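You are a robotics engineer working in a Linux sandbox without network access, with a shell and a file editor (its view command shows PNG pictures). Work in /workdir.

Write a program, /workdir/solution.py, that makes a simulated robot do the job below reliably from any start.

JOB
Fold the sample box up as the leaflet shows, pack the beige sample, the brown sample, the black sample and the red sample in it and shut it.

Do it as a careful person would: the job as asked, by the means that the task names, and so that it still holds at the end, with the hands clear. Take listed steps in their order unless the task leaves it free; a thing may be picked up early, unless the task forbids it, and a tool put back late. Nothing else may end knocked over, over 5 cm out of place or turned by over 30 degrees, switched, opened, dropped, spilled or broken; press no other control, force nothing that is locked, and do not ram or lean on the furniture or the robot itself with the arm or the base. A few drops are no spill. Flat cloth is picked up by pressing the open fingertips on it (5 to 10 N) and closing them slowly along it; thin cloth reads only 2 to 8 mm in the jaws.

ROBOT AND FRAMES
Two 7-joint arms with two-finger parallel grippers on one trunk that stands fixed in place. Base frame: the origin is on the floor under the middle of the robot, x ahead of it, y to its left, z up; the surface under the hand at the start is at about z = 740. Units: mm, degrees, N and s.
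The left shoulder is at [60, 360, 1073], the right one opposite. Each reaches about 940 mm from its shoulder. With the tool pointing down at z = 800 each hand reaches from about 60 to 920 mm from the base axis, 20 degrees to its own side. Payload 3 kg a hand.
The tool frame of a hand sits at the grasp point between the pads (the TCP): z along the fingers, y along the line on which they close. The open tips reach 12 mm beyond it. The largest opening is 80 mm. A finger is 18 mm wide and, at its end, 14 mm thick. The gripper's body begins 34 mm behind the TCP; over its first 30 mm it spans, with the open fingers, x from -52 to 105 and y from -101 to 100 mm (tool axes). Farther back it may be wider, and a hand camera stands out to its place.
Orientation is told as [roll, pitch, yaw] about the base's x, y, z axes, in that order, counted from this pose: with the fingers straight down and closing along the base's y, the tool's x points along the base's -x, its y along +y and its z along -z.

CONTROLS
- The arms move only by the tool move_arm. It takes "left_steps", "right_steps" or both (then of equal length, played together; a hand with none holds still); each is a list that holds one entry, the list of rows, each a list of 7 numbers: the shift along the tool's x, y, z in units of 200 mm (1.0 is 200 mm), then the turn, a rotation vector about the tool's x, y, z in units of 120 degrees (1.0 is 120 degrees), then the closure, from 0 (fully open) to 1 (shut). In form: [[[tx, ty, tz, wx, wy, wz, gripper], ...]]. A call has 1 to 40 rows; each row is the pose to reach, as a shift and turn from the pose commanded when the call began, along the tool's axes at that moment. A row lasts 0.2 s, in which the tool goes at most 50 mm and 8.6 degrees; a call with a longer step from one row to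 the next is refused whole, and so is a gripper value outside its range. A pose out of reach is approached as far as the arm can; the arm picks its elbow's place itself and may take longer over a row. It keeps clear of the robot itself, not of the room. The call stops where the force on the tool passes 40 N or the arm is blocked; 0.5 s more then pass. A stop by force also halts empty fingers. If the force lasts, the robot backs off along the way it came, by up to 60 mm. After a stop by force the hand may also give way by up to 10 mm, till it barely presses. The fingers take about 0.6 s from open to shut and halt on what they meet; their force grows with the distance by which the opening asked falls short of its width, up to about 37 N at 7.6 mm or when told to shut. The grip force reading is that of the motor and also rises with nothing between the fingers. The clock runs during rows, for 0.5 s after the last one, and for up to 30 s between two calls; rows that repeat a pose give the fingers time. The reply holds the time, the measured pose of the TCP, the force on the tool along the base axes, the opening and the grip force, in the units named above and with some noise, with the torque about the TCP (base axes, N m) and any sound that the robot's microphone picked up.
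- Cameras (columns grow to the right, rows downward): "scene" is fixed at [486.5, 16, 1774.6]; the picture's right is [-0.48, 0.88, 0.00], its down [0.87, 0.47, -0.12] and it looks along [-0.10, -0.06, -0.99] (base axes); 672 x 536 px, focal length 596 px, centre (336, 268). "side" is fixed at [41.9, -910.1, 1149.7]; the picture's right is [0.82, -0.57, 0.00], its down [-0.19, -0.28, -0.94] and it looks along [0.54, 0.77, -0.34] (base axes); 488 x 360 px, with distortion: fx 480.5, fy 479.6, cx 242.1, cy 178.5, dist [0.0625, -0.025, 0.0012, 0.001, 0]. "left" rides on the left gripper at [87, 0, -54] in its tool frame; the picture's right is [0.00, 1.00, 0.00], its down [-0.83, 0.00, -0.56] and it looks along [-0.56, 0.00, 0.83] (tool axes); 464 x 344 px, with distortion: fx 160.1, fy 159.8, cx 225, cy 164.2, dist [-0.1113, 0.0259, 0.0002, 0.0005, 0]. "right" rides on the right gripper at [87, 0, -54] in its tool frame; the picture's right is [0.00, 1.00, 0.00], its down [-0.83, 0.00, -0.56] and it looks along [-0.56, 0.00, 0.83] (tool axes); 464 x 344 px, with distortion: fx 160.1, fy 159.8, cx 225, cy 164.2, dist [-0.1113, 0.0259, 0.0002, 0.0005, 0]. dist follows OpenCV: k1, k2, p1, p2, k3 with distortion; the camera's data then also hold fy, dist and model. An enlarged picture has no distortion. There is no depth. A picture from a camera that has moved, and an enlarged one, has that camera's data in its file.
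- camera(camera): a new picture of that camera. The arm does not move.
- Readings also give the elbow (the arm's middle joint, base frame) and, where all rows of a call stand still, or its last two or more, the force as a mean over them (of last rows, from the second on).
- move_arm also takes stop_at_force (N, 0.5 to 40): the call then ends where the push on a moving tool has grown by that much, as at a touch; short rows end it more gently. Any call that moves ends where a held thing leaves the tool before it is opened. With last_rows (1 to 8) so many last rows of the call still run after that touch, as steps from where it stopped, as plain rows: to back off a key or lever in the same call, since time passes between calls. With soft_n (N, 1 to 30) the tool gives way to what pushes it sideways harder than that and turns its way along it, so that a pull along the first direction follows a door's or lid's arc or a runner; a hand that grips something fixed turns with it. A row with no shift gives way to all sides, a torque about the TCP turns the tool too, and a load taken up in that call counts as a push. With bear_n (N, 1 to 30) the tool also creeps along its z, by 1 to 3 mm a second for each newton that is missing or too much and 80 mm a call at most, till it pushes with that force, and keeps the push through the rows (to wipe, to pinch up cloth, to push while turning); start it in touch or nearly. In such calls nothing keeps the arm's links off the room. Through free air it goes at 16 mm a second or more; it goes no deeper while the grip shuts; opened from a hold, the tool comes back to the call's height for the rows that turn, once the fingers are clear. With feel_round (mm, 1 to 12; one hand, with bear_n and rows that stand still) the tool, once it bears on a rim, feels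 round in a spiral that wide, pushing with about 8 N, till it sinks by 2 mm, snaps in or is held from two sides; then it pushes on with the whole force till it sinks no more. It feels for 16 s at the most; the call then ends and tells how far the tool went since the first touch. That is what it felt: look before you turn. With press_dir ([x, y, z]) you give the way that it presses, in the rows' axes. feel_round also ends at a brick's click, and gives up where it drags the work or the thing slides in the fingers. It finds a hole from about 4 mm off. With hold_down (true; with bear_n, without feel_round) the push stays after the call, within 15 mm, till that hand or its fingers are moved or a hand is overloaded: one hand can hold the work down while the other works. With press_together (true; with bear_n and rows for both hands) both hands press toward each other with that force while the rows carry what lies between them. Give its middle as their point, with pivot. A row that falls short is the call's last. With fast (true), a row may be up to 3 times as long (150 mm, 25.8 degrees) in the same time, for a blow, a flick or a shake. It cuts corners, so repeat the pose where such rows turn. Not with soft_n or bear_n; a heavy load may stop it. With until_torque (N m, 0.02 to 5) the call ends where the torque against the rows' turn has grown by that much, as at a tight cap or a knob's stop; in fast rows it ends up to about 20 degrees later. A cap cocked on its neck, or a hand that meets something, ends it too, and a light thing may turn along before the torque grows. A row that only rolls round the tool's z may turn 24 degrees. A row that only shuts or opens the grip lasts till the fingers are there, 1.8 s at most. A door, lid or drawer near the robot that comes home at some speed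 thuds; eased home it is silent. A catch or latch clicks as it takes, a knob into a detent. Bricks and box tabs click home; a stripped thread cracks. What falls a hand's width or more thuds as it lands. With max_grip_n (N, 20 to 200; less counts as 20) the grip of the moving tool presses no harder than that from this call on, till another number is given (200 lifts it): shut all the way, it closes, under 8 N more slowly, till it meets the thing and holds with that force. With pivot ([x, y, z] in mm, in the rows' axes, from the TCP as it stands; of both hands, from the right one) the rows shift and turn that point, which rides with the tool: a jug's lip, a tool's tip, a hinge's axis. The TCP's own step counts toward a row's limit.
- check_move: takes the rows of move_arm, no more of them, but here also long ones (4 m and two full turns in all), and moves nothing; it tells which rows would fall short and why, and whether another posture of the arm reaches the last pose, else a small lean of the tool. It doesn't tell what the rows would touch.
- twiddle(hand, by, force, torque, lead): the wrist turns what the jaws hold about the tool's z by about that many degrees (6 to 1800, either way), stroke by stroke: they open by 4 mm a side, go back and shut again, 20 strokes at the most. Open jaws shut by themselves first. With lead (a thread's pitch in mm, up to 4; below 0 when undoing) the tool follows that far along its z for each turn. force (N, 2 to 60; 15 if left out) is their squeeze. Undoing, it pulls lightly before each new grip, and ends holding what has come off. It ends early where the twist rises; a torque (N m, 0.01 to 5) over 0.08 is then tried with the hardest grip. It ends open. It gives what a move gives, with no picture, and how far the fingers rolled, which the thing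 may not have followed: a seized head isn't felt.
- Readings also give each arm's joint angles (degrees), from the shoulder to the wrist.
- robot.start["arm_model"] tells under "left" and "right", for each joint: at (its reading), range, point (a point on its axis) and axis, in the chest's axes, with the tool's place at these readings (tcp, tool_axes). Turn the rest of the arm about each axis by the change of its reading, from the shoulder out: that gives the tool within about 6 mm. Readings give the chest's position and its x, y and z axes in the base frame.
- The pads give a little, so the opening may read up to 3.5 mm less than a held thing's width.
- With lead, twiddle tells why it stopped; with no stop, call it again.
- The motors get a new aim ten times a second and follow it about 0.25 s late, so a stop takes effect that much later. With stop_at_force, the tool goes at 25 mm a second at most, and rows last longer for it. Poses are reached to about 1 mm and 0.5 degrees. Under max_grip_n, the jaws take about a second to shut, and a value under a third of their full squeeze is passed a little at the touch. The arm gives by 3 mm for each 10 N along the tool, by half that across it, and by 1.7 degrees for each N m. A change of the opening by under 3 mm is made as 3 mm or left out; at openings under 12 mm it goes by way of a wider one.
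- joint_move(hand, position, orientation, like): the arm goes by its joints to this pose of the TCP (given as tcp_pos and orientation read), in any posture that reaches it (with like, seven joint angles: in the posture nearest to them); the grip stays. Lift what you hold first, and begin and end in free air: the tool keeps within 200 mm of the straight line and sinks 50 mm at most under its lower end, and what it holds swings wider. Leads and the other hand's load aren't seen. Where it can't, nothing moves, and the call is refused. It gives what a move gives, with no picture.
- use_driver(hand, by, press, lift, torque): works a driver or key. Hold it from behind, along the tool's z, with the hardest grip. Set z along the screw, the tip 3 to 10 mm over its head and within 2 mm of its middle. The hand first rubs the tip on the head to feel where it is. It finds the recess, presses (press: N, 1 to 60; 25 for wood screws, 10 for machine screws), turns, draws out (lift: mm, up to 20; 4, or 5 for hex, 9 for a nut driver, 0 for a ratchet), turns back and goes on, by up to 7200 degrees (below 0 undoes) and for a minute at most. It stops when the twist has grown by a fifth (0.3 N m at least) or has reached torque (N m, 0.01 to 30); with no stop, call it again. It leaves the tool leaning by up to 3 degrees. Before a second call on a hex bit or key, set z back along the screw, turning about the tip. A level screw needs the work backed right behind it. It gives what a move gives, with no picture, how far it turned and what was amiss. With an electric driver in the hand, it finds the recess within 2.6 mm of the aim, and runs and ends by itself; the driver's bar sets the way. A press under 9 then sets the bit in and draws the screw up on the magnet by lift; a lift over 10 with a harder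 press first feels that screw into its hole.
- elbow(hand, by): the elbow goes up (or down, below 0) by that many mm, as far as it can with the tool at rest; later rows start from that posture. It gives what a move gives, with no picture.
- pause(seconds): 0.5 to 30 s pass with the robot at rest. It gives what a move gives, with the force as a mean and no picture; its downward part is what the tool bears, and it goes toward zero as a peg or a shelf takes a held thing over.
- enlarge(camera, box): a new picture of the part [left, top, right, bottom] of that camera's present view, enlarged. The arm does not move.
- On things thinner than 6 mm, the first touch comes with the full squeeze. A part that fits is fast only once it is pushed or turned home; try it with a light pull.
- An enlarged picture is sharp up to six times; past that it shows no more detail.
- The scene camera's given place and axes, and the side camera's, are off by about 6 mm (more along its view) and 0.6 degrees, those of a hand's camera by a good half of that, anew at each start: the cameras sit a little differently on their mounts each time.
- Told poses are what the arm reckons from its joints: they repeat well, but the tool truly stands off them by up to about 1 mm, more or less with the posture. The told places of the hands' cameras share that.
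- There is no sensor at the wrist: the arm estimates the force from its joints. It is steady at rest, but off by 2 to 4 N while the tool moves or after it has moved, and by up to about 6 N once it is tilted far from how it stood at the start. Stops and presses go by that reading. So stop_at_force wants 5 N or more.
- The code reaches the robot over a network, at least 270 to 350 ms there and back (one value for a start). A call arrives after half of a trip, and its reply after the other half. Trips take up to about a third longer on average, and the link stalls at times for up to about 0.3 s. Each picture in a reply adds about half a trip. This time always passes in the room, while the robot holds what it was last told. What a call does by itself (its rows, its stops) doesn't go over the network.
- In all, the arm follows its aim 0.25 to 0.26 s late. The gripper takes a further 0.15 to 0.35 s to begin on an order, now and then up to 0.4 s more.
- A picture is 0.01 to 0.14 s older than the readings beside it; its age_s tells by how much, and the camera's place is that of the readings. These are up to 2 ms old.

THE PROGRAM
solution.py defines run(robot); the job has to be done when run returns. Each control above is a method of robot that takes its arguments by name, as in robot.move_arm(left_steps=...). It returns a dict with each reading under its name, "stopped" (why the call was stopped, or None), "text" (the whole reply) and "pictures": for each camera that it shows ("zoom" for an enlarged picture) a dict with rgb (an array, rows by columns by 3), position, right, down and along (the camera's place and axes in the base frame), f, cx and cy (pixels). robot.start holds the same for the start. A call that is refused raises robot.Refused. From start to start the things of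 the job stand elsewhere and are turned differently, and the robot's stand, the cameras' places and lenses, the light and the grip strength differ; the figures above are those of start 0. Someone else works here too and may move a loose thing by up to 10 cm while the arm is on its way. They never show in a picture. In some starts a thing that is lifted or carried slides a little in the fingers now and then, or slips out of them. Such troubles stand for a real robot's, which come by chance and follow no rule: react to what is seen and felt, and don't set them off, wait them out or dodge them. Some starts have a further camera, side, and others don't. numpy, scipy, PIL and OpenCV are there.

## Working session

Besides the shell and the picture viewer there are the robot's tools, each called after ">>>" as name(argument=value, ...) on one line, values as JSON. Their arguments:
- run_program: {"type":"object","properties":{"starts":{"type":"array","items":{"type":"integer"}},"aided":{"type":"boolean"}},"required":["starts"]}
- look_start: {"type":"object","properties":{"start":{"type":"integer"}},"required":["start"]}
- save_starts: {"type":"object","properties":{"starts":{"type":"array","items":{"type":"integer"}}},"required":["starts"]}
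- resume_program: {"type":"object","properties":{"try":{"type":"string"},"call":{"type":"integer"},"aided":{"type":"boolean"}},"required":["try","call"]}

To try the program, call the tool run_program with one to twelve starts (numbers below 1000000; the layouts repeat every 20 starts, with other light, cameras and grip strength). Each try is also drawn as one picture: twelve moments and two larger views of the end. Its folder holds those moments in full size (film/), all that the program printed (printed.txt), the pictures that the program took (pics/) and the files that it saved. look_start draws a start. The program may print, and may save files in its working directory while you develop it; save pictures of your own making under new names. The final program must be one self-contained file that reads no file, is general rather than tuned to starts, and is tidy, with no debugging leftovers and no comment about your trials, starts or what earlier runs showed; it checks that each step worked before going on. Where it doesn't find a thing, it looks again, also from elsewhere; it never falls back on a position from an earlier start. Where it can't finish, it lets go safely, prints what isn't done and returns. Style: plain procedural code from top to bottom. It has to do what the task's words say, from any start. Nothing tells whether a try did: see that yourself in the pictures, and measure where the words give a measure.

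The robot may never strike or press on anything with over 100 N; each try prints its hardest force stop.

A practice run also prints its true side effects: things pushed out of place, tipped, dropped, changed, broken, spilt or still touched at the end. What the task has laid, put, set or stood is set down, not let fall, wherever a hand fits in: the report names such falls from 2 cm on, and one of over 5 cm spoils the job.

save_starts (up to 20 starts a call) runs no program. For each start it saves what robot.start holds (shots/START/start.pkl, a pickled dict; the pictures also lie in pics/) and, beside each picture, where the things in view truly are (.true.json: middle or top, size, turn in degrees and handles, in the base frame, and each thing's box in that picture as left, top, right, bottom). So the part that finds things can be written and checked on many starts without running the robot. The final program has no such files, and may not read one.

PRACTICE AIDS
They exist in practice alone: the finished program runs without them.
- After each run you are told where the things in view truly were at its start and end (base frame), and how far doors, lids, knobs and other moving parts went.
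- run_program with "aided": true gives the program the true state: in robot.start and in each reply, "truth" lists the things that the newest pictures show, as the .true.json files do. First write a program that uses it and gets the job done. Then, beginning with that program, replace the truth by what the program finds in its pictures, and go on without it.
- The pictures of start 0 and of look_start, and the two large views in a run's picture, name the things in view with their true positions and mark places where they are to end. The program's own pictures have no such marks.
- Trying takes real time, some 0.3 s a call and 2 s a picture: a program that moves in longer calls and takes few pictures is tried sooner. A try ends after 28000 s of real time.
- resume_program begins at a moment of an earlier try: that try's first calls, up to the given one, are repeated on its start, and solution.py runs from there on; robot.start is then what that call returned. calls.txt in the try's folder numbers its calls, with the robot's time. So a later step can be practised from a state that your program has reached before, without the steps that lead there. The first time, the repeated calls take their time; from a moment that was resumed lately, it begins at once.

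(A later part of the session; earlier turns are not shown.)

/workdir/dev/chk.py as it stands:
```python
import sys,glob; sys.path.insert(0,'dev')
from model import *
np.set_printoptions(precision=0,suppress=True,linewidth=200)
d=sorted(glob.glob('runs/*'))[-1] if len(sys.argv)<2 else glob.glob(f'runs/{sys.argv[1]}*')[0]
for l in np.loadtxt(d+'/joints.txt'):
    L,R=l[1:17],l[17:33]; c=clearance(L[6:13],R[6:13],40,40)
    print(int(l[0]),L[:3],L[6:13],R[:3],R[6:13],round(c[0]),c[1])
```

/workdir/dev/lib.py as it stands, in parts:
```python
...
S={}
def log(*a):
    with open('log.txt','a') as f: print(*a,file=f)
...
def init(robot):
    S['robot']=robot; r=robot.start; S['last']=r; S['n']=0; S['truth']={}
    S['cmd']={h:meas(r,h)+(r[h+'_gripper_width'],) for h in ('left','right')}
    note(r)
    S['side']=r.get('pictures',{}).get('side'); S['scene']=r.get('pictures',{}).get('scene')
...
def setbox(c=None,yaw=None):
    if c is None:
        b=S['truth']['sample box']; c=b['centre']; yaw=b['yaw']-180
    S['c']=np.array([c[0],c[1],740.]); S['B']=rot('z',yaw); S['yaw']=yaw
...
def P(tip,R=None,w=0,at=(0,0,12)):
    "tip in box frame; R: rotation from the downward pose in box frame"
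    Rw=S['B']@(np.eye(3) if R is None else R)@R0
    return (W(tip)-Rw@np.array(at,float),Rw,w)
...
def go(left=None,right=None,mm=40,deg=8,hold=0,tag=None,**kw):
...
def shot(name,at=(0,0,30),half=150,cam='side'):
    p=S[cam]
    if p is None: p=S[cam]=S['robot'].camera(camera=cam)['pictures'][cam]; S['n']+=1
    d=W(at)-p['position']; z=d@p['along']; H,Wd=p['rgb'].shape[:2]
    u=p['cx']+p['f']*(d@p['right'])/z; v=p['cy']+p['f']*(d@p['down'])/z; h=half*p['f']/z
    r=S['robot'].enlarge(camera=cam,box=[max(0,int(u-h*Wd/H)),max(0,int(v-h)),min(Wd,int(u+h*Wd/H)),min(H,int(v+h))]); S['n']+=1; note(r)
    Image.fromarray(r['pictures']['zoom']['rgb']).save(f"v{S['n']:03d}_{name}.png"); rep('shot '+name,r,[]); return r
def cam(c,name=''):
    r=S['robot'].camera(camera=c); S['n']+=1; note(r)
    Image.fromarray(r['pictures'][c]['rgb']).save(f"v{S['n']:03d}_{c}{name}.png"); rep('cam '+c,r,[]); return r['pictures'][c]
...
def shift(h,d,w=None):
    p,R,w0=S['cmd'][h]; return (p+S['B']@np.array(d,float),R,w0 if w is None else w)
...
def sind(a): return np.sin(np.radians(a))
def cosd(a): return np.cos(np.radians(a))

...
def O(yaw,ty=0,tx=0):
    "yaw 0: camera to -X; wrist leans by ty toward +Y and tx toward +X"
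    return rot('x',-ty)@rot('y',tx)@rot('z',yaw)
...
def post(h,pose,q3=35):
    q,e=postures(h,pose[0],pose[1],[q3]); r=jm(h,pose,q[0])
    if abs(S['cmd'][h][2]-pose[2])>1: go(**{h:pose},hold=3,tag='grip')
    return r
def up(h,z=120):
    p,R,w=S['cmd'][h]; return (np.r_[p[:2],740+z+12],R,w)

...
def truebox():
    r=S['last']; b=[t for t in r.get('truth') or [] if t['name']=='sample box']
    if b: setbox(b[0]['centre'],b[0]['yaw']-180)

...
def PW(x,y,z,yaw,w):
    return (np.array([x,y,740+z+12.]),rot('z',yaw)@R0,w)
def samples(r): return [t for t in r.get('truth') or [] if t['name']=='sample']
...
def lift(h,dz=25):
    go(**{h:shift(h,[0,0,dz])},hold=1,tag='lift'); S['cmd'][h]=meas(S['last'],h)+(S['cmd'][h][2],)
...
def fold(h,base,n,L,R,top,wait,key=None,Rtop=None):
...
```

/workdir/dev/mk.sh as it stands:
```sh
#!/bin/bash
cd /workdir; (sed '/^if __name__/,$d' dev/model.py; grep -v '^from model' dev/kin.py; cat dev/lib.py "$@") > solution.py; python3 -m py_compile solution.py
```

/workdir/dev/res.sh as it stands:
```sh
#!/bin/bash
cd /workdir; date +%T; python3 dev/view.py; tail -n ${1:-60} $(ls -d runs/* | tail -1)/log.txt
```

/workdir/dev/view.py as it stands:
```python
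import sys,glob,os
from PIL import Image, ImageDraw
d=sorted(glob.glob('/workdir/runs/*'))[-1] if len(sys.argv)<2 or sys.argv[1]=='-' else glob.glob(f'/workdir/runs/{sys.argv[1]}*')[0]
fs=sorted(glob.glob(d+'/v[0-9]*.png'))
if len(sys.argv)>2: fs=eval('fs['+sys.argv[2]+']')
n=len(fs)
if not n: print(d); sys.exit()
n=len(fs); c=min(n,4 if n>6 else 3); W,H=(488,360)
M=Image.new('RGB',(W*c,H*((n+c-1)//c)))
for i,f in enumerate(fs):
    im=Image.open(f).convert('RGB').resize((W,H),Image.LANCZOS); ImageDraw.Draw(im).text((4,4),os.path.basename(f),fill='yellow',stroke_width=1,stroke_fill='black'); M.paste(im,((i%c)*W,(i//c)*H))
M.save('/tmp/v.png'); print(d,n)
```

View /tmp/v.png

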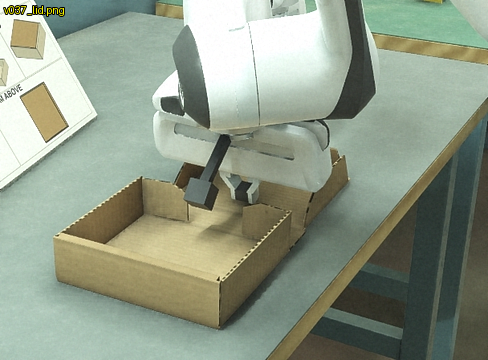

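```bash
cd /workdir
cat >> dev/lib.py <<'EOF'
def XF(Y,z,t,X=0):
    "x-face of closed fingers (yaw 90), its tip corner toward +Y at Y,z; wrist leans t toward -Y"
    return P([X,Y-9*cosd(t),z-9*sind(t)],O(90,-t),0)
def chain(bw,lid,r=153.1,off=1.3):
    b=bw+lid
    return -81.6-47*cosd(bw)-r*cosd(b)-off*sind(b),1.3+47*sind(bw)+r*sind(b)-off*cosd(b)
def pack(s,X,Y,yaw,h='left'):
    c=s['centre']; a=(s['yaw']+90+180)%180-180
    go(**{h:[up(h,110)[:2]+(80,),PW(c[0],c[1],80,a,80),PW(c[0],c[1],6,a,80)]},tag='at sample')
    go(**{h:PW(c[0],c[1],6,a,0)},tag='grip')
    go(**{h:[PW(c[0],c[1],75,a,0),P([X,Y,75],O(yaw),0),P([X,Y,16],O(yaw),0)]},tag='carry')
    go(**{h:P([X,Y,7],O(yaw),0)},mm=2,stop_at_force=6,tag='down')
    go(**{h:shift(h,[0,0,0],73)},tag='open')
    go(**{h:P([X,Y,80],O(yaw),73)},tag='up')
EOF
cat > dev/e3.py <<'EOF'
def main(robot):
    init(robot); S['both']=1
    setbox(); S['cmd']['right']=S['cmd']['right'][:2]+(0,)
    lift('left'); go(left=up('left',100)); truebox()
    HL=O(-90,30)
    go(left=[P([87,50,90],HL,30),P([87,50,32],HL,30)],hold=1,tag='at side')
    go(left=P([87,50,32],HL,0),tag='grip')
    post('right',XF(-300,70,5)); truebox()
    G=lambda w,**k: go(right=w,**k)
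    G([XF(-290,10,5),XF(-290,2.5,5)],mm=15,hold=2,tag='low')
    G([XF(-283,2.5,5),XF(-279,2.5,5)]+[XF(*chain(b,l,150),t) for b,l,t in((2,8,5),(8,18,5),(18,27,10),(32,33,20))],mm=10,hold=1,tag='lift')
    shot('lift',(0,-80,60),200)
    G([XF(*chain(b,l,r),t) for b,l,r,t in((50,30,120,30),(70,24,80,38),(88,18,45,40))],mm=12,hold=15,tag='wall')
    shot('wall',(0,-80,60),200)
    G([XF(-190,80,40),XF(-270,90,40),XF(-290,200,30)],mm=25,hold=1,tag='rel')
    go(left=shift('left',[0,0,0],30),tag='open'); go(left=[P([87,50,90],HL,30),P([0,200,110],O(-90),80)])
    ss=sorted(samples(cam('scene') and S['robot'].camera(camera='scene')),key=lambda s:s['centre'][0]); log(len(ss)); truebox()
    for s,(X,Y,yaw) in zip(ss,((-49,7,0),(49,7,0),(0,7,0),(0,-52,-90))): pack(s,X,Y,yaw)
    go(left=P([0,230,110],O(-90),0))
    shot('packed',(0,-80,60),200)
EOF
dev/mk.sh dev/e3.py
```

```text
(no output)
```

>>> resume_program(try="036_start18", call=158, aided=true)

```text
start 18: the program ran to its end; ended at 503 s after 42 calls; force stops 2, the hardest at 40 N; side effects: none; picture: runs/037_start18/film.png
truly, at the start (base frame, mm): sample box middle [500.0, -123.0, 741.0], turned 166.0 degrees; sample middle [681.0, 218.0, 749.0], turned 77.0 degrees; sample box inside top [500.0, -125.0, 743.0], turned 166.0 degrees; sample middle [537.0, 168.0, 749.0], turned 127.0 degrees; sample middle [688.0, 109.0, 749.0], turned -169.0 degrees; sample middle [444.0, 159.0, 749.0], turned -108.0 degrees; sample box back wall middle [476.0, -226.0, 741.0], turned to -0.0 degrees (shut 90.0, open 0.0); sample box right back ear middle [369.0, -200.0, 741.0], turned to 0.0 degrees (shut 90.0, open 0.0); sample box left back ear middle [583.0, -251.0, 741.0], turned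 to 0.0 degrees (shut 90.0, open 0.0); sample box right side middle [393.0, -98.0, 741.0], turned to -0.0 degrees (shut 90.0, open 0.0); sample box left side middle [607.0, -149.0, 741.0], turned to 0.0 degrees (shut 90.0, open 0.0); sample box lid middle [452.0, -323.0, 741.0], turned to -0.0 degrees (shut 90.0, open 0.0); sample box front wall middle [525.0, -21.0, 741.0], turned to -0.0 degrees (shut 90.0, open 0.0); sample box right lid wing middle [354.0, -303.0, 741.0], turned to 0.0 degrees (shut 90.0, open 0.0); sample box left lid wing middle [549.0, -349.0, 741.0], turned to 0.0 degrees (shut 90.0, open 0.0); sample box wall top middle [531.0, 5.0, 741.0], turned to -0.0 degrees (shut 90.0, open 0.0)
truly, at the end (base frame, mm): sample box middle [521.0, -1.0, 741.0], turned -179.0 degrees; sample middle [524.0, -53.0, 752.0], turned -179.0 degrees; sample box inside top [521.0, -3.0, 743.0], turned -179.0 degrees; sample middle [460.0, 337.0, 749.0], turned -179.0 degrees; sample middle [521.0, 6.0, 752.0], turned -89.0 degrees; sample middle [474.0, 5.0, 752.0], turned 91.0 degrees; sample box lid flap middle [524.0, -274.0, 789.0], turned to 97.8 degrees (shut 90.0, open 0.0); sample box wall top middle [520.0, 78.0, 789.0], turned to 79.0 degrees (shut 90.0, open 0.0); sample box front wall middle [520.0, 81.0, 765.0], turned to 89.5 degrees (shut 90.0, open 0.0); sample box inner wall middle [520.0, 74.0, 767.0], turned to 100.0 degrees (shut 90.0, open 0.0); sample box left lid wing middle [604.0, -203.0, 774.0], turned to 93.4 degrees (shut 90.0, open 0.0); sample box lid middle [523.0, -205.0, 756.0], turned to 10.9 degrees (shut 90.0, open 0.0); sample box right lid wing middle [442.0, -205.0, 774.0], turned to 93.3 degrees (shut 90.0, open 0.0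); sample box left side middle [608.0, 0.0, 765.0], turned to 89.8 degrees (shut 90.0, open 0.0); sample box right side middle [434.0, -2.0, 765.0], turned to 88.7 degrees (shut 90.0, open 0.0); sample box back wall middle [522.0, -106.0, 742.0], turned to 0.1 degrees (shut 90.0, open 0.0)
truly, parts that move: sample box back wall turns from 90 (shut) to 0 (open) degrees: -0 at the start, -0.2 to 0.1 on the way, 0.1 at the end; sample box right back ear turns from 90 (shut) to 0 (open) degrees: 0 at the start, 0 to 84.1 on the way, 84 at the end; sample box left back ear turns from 90 (shut) to 0 (open) degrees: 0 at the start, 0 to 85 on the way, 84.9 at the end; sample box right side turns from 90 (shut) to 0 (open) degrees: -0 at the start, -0 to 88.7 on the way, 88.7 at the end; sample box left side turns from 90 (shut) to 0 (open) degrees: 0 at the start, 0 to 90 on the way, 89.8 at the end; sample box lid turns from 90 (shut) to 0 (open) degrees: -0 at the start, -0 to 11.3 on the way, 10.9 at the end; sample box front wall turns from 90 (shut) to 0 (open) degrees: -0 at the start, -0 to 89.5 on the way, 89.5 at the end; sample box right lid wing turns from 90 (shut) to 0 (open) degrees: 0 at the start, 0 to 158.1 on the way, 93.3 at the end
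```

```bash
cd /workdir; dev/res.sh 70 | sed 's/sF=.*in=[0-9]*//' | cut -c1-200; python3 dev/chk.py | awk '{print $1,$(NF-1),$NF}' | tr '\n' ';'
```

```text
00:27:00
/workdir/runs/037_start18 4
[1] lift 405.4 L tip[  -4.5 -163.1   11.5] err[ -5.2   2.2 -18.3] F[ 0.2  2.  -2.3] w0.0 g18 R F[0.4 0.1 0.2] |  flap=101 wF=94 wN=93  box[-1.9  2.1  2. ] dy-1 tilt0 | 
[2]  406.9 L tip[  -4.7 -162.8  100.1] err[-0.2  0.3 -0.3] F[ 0.6  1.6 -2.1] w0.0 g18 R F[ 0.4 -0.6  0.2] | sF=89 sN=89 ebF=85 ebN=84 top=79 flap=101 wF=94 wN=93  box[-1.9  2.1  2. ] dy-1 tilt0 | 
[3] at side 409.6 L tip[87.5 50.1 32.4] err[0.5 0.1 0.4] F[ 1.2  1.5 -0.3] w29.9 g0 R F[0.9 0.2 0.2] |  flap=101 wF=94 wN=93  box[0. 0. 2.] dy0 tilt0 | 
[4] grip 411.1 L tip[87.5 50.  32. ] err[ 0.5 -0.   0. ] F[1.3 1.6 0.2] w2.9 g24 R F[1.  0.1 0.2] |  flap=101 wF=94 wN=93  box[ 1. -0.  2.] dy0 tilt0 | 
[5] jm 414.1 L F[ 0.8  2.  -1.7] R tip[   0.2 -308.7   68.8] err[ 0.2  0.4 -0.4] F[ 1.4 -0.  -1. ] w0.0 g18 |  flap=101 wF=94 wN=93  box[1. 1. 2.] dy0 tilt0 | 
[6] low 416.6 L F[ 0.8  1.7 -1. ] R tip[  -0.1 -299.1    2.1] err[-0.1 -0.   0.4] F[ 2.4 -0.1 -1.1] w0.0 g18 |  flap=101 wF=94 wN=93  box[0. 0. 2.] dy0 tilt0 | 
[7] lift 422.1 L F[ 0.4  0.7 -1.5] R tip[  -0.4 -194.2  158.4] err[-0.4  0.3 -0.1] F[ 2.   0.2 -0.4] w0.0 g19 |  lid=11 flap=100 wF=94 wN=93  box[0. 0. 2.] dy0 tilt0 | 
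[9] shot lift  |  lid=11 flap=100 wF=94 wN=93  box[0. 0. 2.] dy0 tilt0 | 
[10] wall 430.2 L F[ 1.   1.6 -0.4] R tip[ -0.  -79.1  85.9] err[-0.  -0.1 -0.2] F[ 2.4 -0.7 -1.9] w0.0 g19 |  lid=11 wF=94  box[0. 0. 2.] dy0 tilt0 | 
[11] shot wall  |  lid=11 wF=94  box[0. 0. 2.] dy0 tilt0 | 
[12] rel 434.7 L F[ 1.2  0.7 -0.4] R tip[  -0.4 -297.8  195.2] err[-0.4 -0.  -0.3] F[ 2.  -0.  -2.2] w0.0 g19 |  flap=98 wF=93  box[0. 0. 2.] dy0 tilt0 | 
[13] open 436.2 L tip[86.4 49.2 32.2] err[0.4 0.2 0.2] F[ 1.   0.8 -0.4] w29.5 g0 R F[ 1.9  0.2 -2.2] |  flap=98 wF=93  box[0. 0. 1.] dy0 tilt0 | 
[14]  438.8 L tip[  0.2 199.7 110.2] err[ 0.2 -0.3  0.2] F[ 0.9  0.9 -1.2] w79.9 g0 R F[ 2.8  0.6 -2.7] |  lid=11 flap=98 wF=93 wN=93  box[0. 0. 1.] dy0 tilt0 | 
[15] cam scene  |  lid=11 flap=98 wF=93 wN=93  box[0. 0. 1.] dy0 tilt0 |  taken
4
[16] at sample 442.7 L tip[-85.9 332.9   6.7] err[0.3 0.4 0.7] F[-0.7 -1.1 -2.2] w79.9 g0 R F[ 1.3 -0.4 -0.9] | ebF=85 ebN=84 fw=90 top=79 in=100 lid=11 flap=98 wF=93 wN=93  box[0. 0. 1.] dy0 tilt0 | 
[17] grip 444.6 L tip[-85.5 332.6   5.9] err[ 0.7  0.1 -0.1] F[-0.3  0.5 -2.3] w65.2 g24 R F[ 1.7  0.1 -2. ] | ebF=85 ebN=84 fw=90 top=79 in=100 lid=11 flap=98 wF=93 wN=93  box[0. 0. 1.] dy0 tilt0 | 
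[18] carry 448.8 L tip[-49.    6.9  16.4] err[ 0.  -0.1  0.4] F[ 0.4 -0.6 -2. ] w65.2 g24 R F[ 2.  -0.1 -1.5] |  flap=98 wN=93  box[0. 0. 1.] dy0 tilt0 | 
[19] down 450.7 L tip[-48.8   6.5   8.8] err[ 0.2 -0.5  1.8] F[-0.7 -0.2  1.5] w65.2 g23 R F[ 2.1 -0.  -1.6] |  flap=98 wN=93  box[0. 0. 1.] dy0 tilt0 | 
[20] open 452.1 L tip[-48.7   6.6   6.8] err[ 0.3 -0.4 -0.2] F[ 0.8 -0.  -1. ] w73.4 g0 R F[ 2.  -0.1 -1.6] |  flap=98 wN=93  box[0. 0. 1.] dy0 tilt0 | 
[21] up 453.6 L tip[-49.    7.4  80.4] err[0.  0.4 0.4] F[ 0.9 -0.8 -3.1] w73.4 g0 R F[ 1.6  0.4 -2. ] |  flap=98 wF=93  box[0. 0. 1.] dy0 tilt0 | 
[22] at sample 457.7 L tip[  6.4 331.9  17.9] err[0. 0. 0.] F[ 0.   1.3 -1. ] w79.9 g0 R F[ 2.1 -0.3 -2. ] | ebF=85 ebN=84 fw=90 top=79 in=100 lid=11 flap=98 wF=93 wN=93  box[0. 0. 1.] dy0 tilt0 | sto
[23] grip 459.2 L tip[  4.8 330.1  17.5] err[0. 0. 0.] F[-0.3  0.5  3.7] w14.0 g2 R F[ 2.   0.5 -1.3] | ebF=85 ebN=84 fw=90 top=79 in=100 lid=11 flap=98 wF=93 wN=93  box[0. 0. 1.] dy0 tilt0 | stopped 
[24] carry 464.0 L tip[48.4  7.  16.2] err[-0.7 -0.   0.2] F[-0.8  0.9 -1.2] w0.0 g17 R F[ 1.8  0.6 -1.7] |  flap=98 wF=93  box[0. 0. 1.] dy0 tilt0 | 
[25] down 465.9 L tip[48.3  6.6  6.9] err[-0.8 -0.4 -0.1] F[ 0.4  1.4 -1.8] w0.0 g17 R F[ 1.8  0.5 -1.7] |  flap=98 wF=93  box[0. 0. 1.] dy0 tilt0 | 
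[26] open 467.6 L tip[48.3  6.6  6.9] err[-0.8 -0.4 -0.1] F[ 0.5  1.4 -1.9] w73.1 g0 R F[ 1.8  0.5 -1.8] |  flap=98 wF=93  box[0. 0. 1.] dy0 tilt0 | 
[27] up 468.9 L tip[47.8  7.2 79.5] err[-1.3  0.2 -0.5] F[-0.3 -0.1 -2.5] w73.1 g0 R F[ 2.   0.4 -3.4] |  flap=98 wF=93  box[0. 0. 1.] dy0 tilt0 | 
[28] at sample 473.0 L tip[ 93.5 329.7   6.1] err[-1.3  0.2  0.1] F[ 0.3  0.1 -3. ] w79.9 g0 R F[ 1.6  0.9 -1.4] | ebF=85 ebN=84 fw=90 top=79 in=100 lid=11 flap=98 wF=93 wN=93  box[0. 0. 1.] dy0 tilt0
[29] grip 475.0 L tip[ 93.5 329.7   6.3] err[-1.4  0.2  0.3] F[ 1.  -0.2 -3.4] w65.2 g23 R F[ 1.8  0.4 -1.4] | ebF=85 ebN=84 fw=90 top=79 in=100 lid=11 flap=98 wF=93 wN=93  box[0. 0. 1.] dy0 tilt0 | 
[30] carry 479.1 L tip[-0.7  7.6 16.2] err[-0.8  0.6  0.2] F[ 0.1  1.4 -2. ] w65.2 g24 R F[ 2.3  0.5 -2. ] |  lid=11 flap=98  box[0. 0. 1.] dy0 tilt0 | 
[31] down 481.2 L tip[-0.5  6.8  9.4] err[0. 0. 0.] F[ 0.4  1.2 -1.3] w65.2 g24 R F[ 2.6  0.3 -2.8] |  lid=11 flap=98  box[0. 0. 1.] dy0 tilt0 | stopped in row 5 (left hand): the force on the tool cha
[32] open 483.0 L tip[-0.5  6.8  9.3] err[-0.1  0.1 -0.1] F[ 0.1  0.9 -1.5] w73.4 g0 R F[ 2.5  0.3 -2.8] |  lid=11 flap=98  box[0. 0. 1.] dy0 tilt0 | 
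[33] up 484.3 L tip[-0.4  8.1 79.4] err[-0.5  1.2 -0.6] F[ 0.3  1.6 -2.9] w73.4 g0 R F[ 1.8  1.3 -2.9] |  flap=98 wF=93  box[0. 0. 1.] dy0 tilt0 | 
[34] at sample 488.4 L tip[186.6 328.3   5.4] err[ 0.8  0.5 -0.6] F[ 0.2  1.  -1.8] w79.9 g0 R F[ 1.7  0.4 -1.5] | ebF=85 ebN=84 fw=90 top=79 in=100 lid=11 flap=98 wF=93 wN=93  box[0. 0. 1.] dy0 tilt0
[35] grip 490.6 L tip[186.4 328.    5.6] err[ 0.6  0.2 -0.4] F[ 0.   0.9 -1.4] w65.2 g24 R F[ 1.7  0.4 -1.4] | ebF=85 ebN=84 fw=90 top=79 in=100 lid=11 flap=98 wF=93 wN=93  box[0. 0. 1.] dy0 tilt0 | 
[36] carry 494.6 L tip[ -0.4 -51.6  15.6] err[-0.4  0.5 -0.4] F[-0.3  0.3 -2.5] w65.5 g24 R F[ 2.2  0.3 -2.8] |  lid=11 flap=98  box[0. 0. 1.] dy0 tilt0 | 
[37] down 496.8 L tip[ -0.9 -51.8   8.6] err[0. 0. 0.] F[ 0.9  0.7 -0.1] w65.5 g24 R F[ 1.9  0.7 -2.6] |  lid=11 flap=98  box[0. 0. 1.] dy0 tilt0 | stopped in row 5 (left hand): the force on the tool 
[38] open 498.2 L tip[ -0.9 -51.7   8.6] err[0.  0.1 0. ] F[ 0.8  0.9 -1. ] w73.4 g0 R F[ 2.   0.7 -2.6] |  lid=11 flap=98  box[0. 0. 1.] dy0 tilt0 | 
[39] up 499.5 L tip[  0.3 -51.7  80.3] err[0.3 0.4 0.3] F[ 0.2  0.3 -2.4] w73.4 g0 R F[ 1.4  0.7 -1.5] |  lid=11 flap=98  box[0. 0. 1.] dy0 tilt0 | 
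[40]  502.0 L tip[  0.9 230.6 109.4] err[ 0.9  0.6 -0.6] F[-1.   0.  -2.5] w0.0 g19 R F[ 1.9  0.5 -3.4] |  lid=11 flap=98 wF=93 wN=93  box[0. 0. 1.] dy0 tilt0 | 
[41] shot packed  |  lid=11 flap=98 wF=93 wN=93  box[0. 0. 1.] dy0 tilt0 | 
1 31 Lhand-Rhand1;2 23 Lhand-Rhand2;3 292 L7-Rhand;4 292 L7-Rhand;5 302 L5-R5;6 306 L5-R5;7 230 Lhand-Rhand11;10 116 Lhand-Rhand11;12 362 L5-Rhand;13 362 L5-Rhand;14 411 L5-R5;16 533 L2-R1;17 533 L2-R1;18 247 L6-Rhand;19 248 L6-Rhand;20 249 L6-Rhand;21 235 L6-R5;22 537 L2-R1;23 537 L2-R1;24 247 L6-Rhand;25 248 L6-Rhand;26 249 L6-Rhand;27 239 Lhand-R7;28 534 L2-R1;29 534 L2-R1;30 247 L6-Rhand;31 245 L6-Rhand;32 247 L6-Rhand;33 241 Lhand-R7;34 527 L5-Rhand;35 526 L5-Rhand;36 190 L6-Rhand;37 188 L6-Rhand;38 188 L6-Rhand;39 185 L6-R5;40 425 L5-R5;
```

View /tmp/v.png

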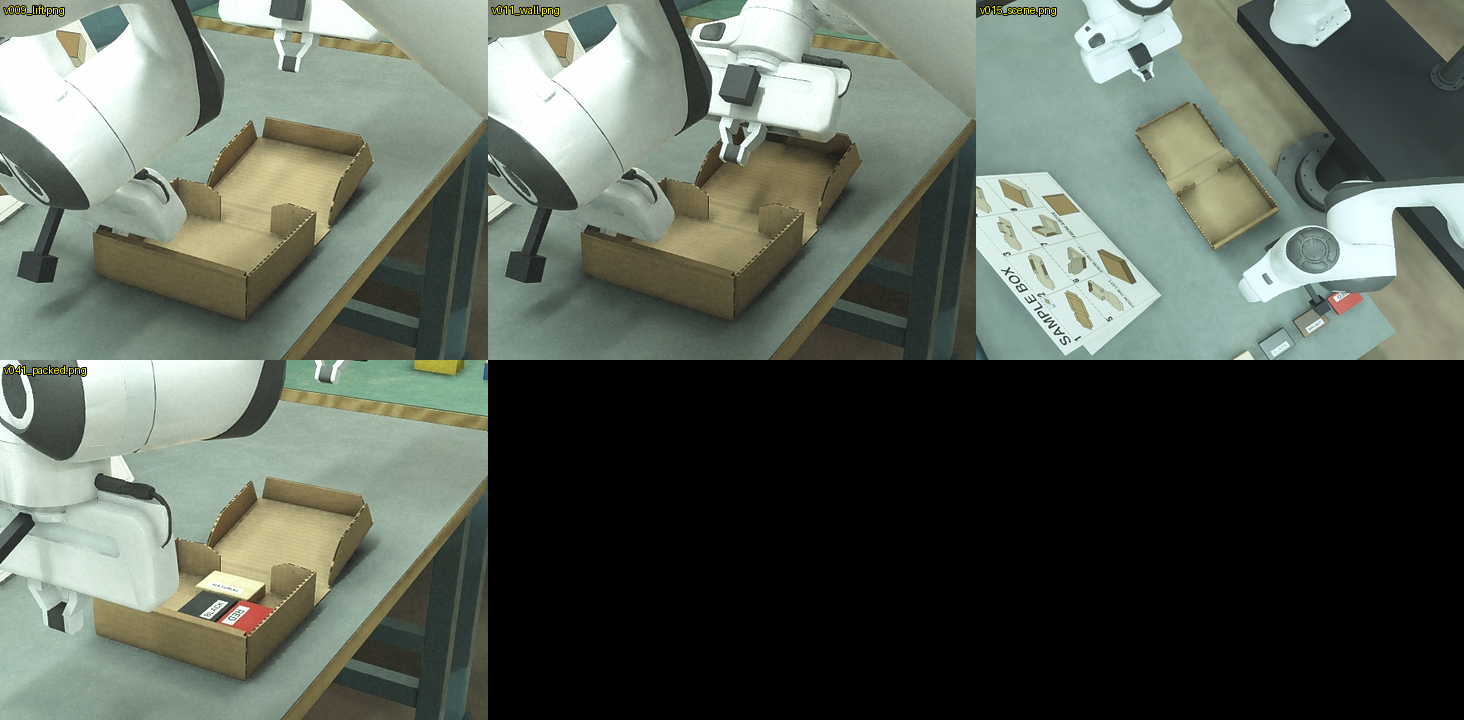

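```bash
cd /workdir && ls dev runs | head -100 && wc -l dev/*.py
```

```text
dev:
chk.py
e1.py
e2.py
e3.py
kin.py
lib.py
mk.sh
model.py
ov.py
pol.py
res.sh
st1.py
tops.py
view.py

runs:
002_start12
003_start5
004_start0
005_start0
006_start17
007_start17
008_start17
009_start17
010_start17
011_start17
012_start17
013_start17
014_start17
015_start17
016_start18
017_start18
018_start18
019_start18
020_start18
021_start18
022_start18
023_start18
024_start18
025_start18
026_start18
027_start18
028_start18
029_start18
030_start18
031_start18
032_start18
033_start18
034_start18
035_start18
036_start18
037_start18
    7 dev/chk.py
   23 dev/e1.py
   12 dev/e2.py
   20 dev/e3.py
   49 dev/kin.py
  345 dev/lib.py
   89 dev/model.py
   20 dev/ov.py
   24 dev/pol.py
   20 dev/st1.py
   21 dev/tops.py
   12 dev/view.py
  642 total
```

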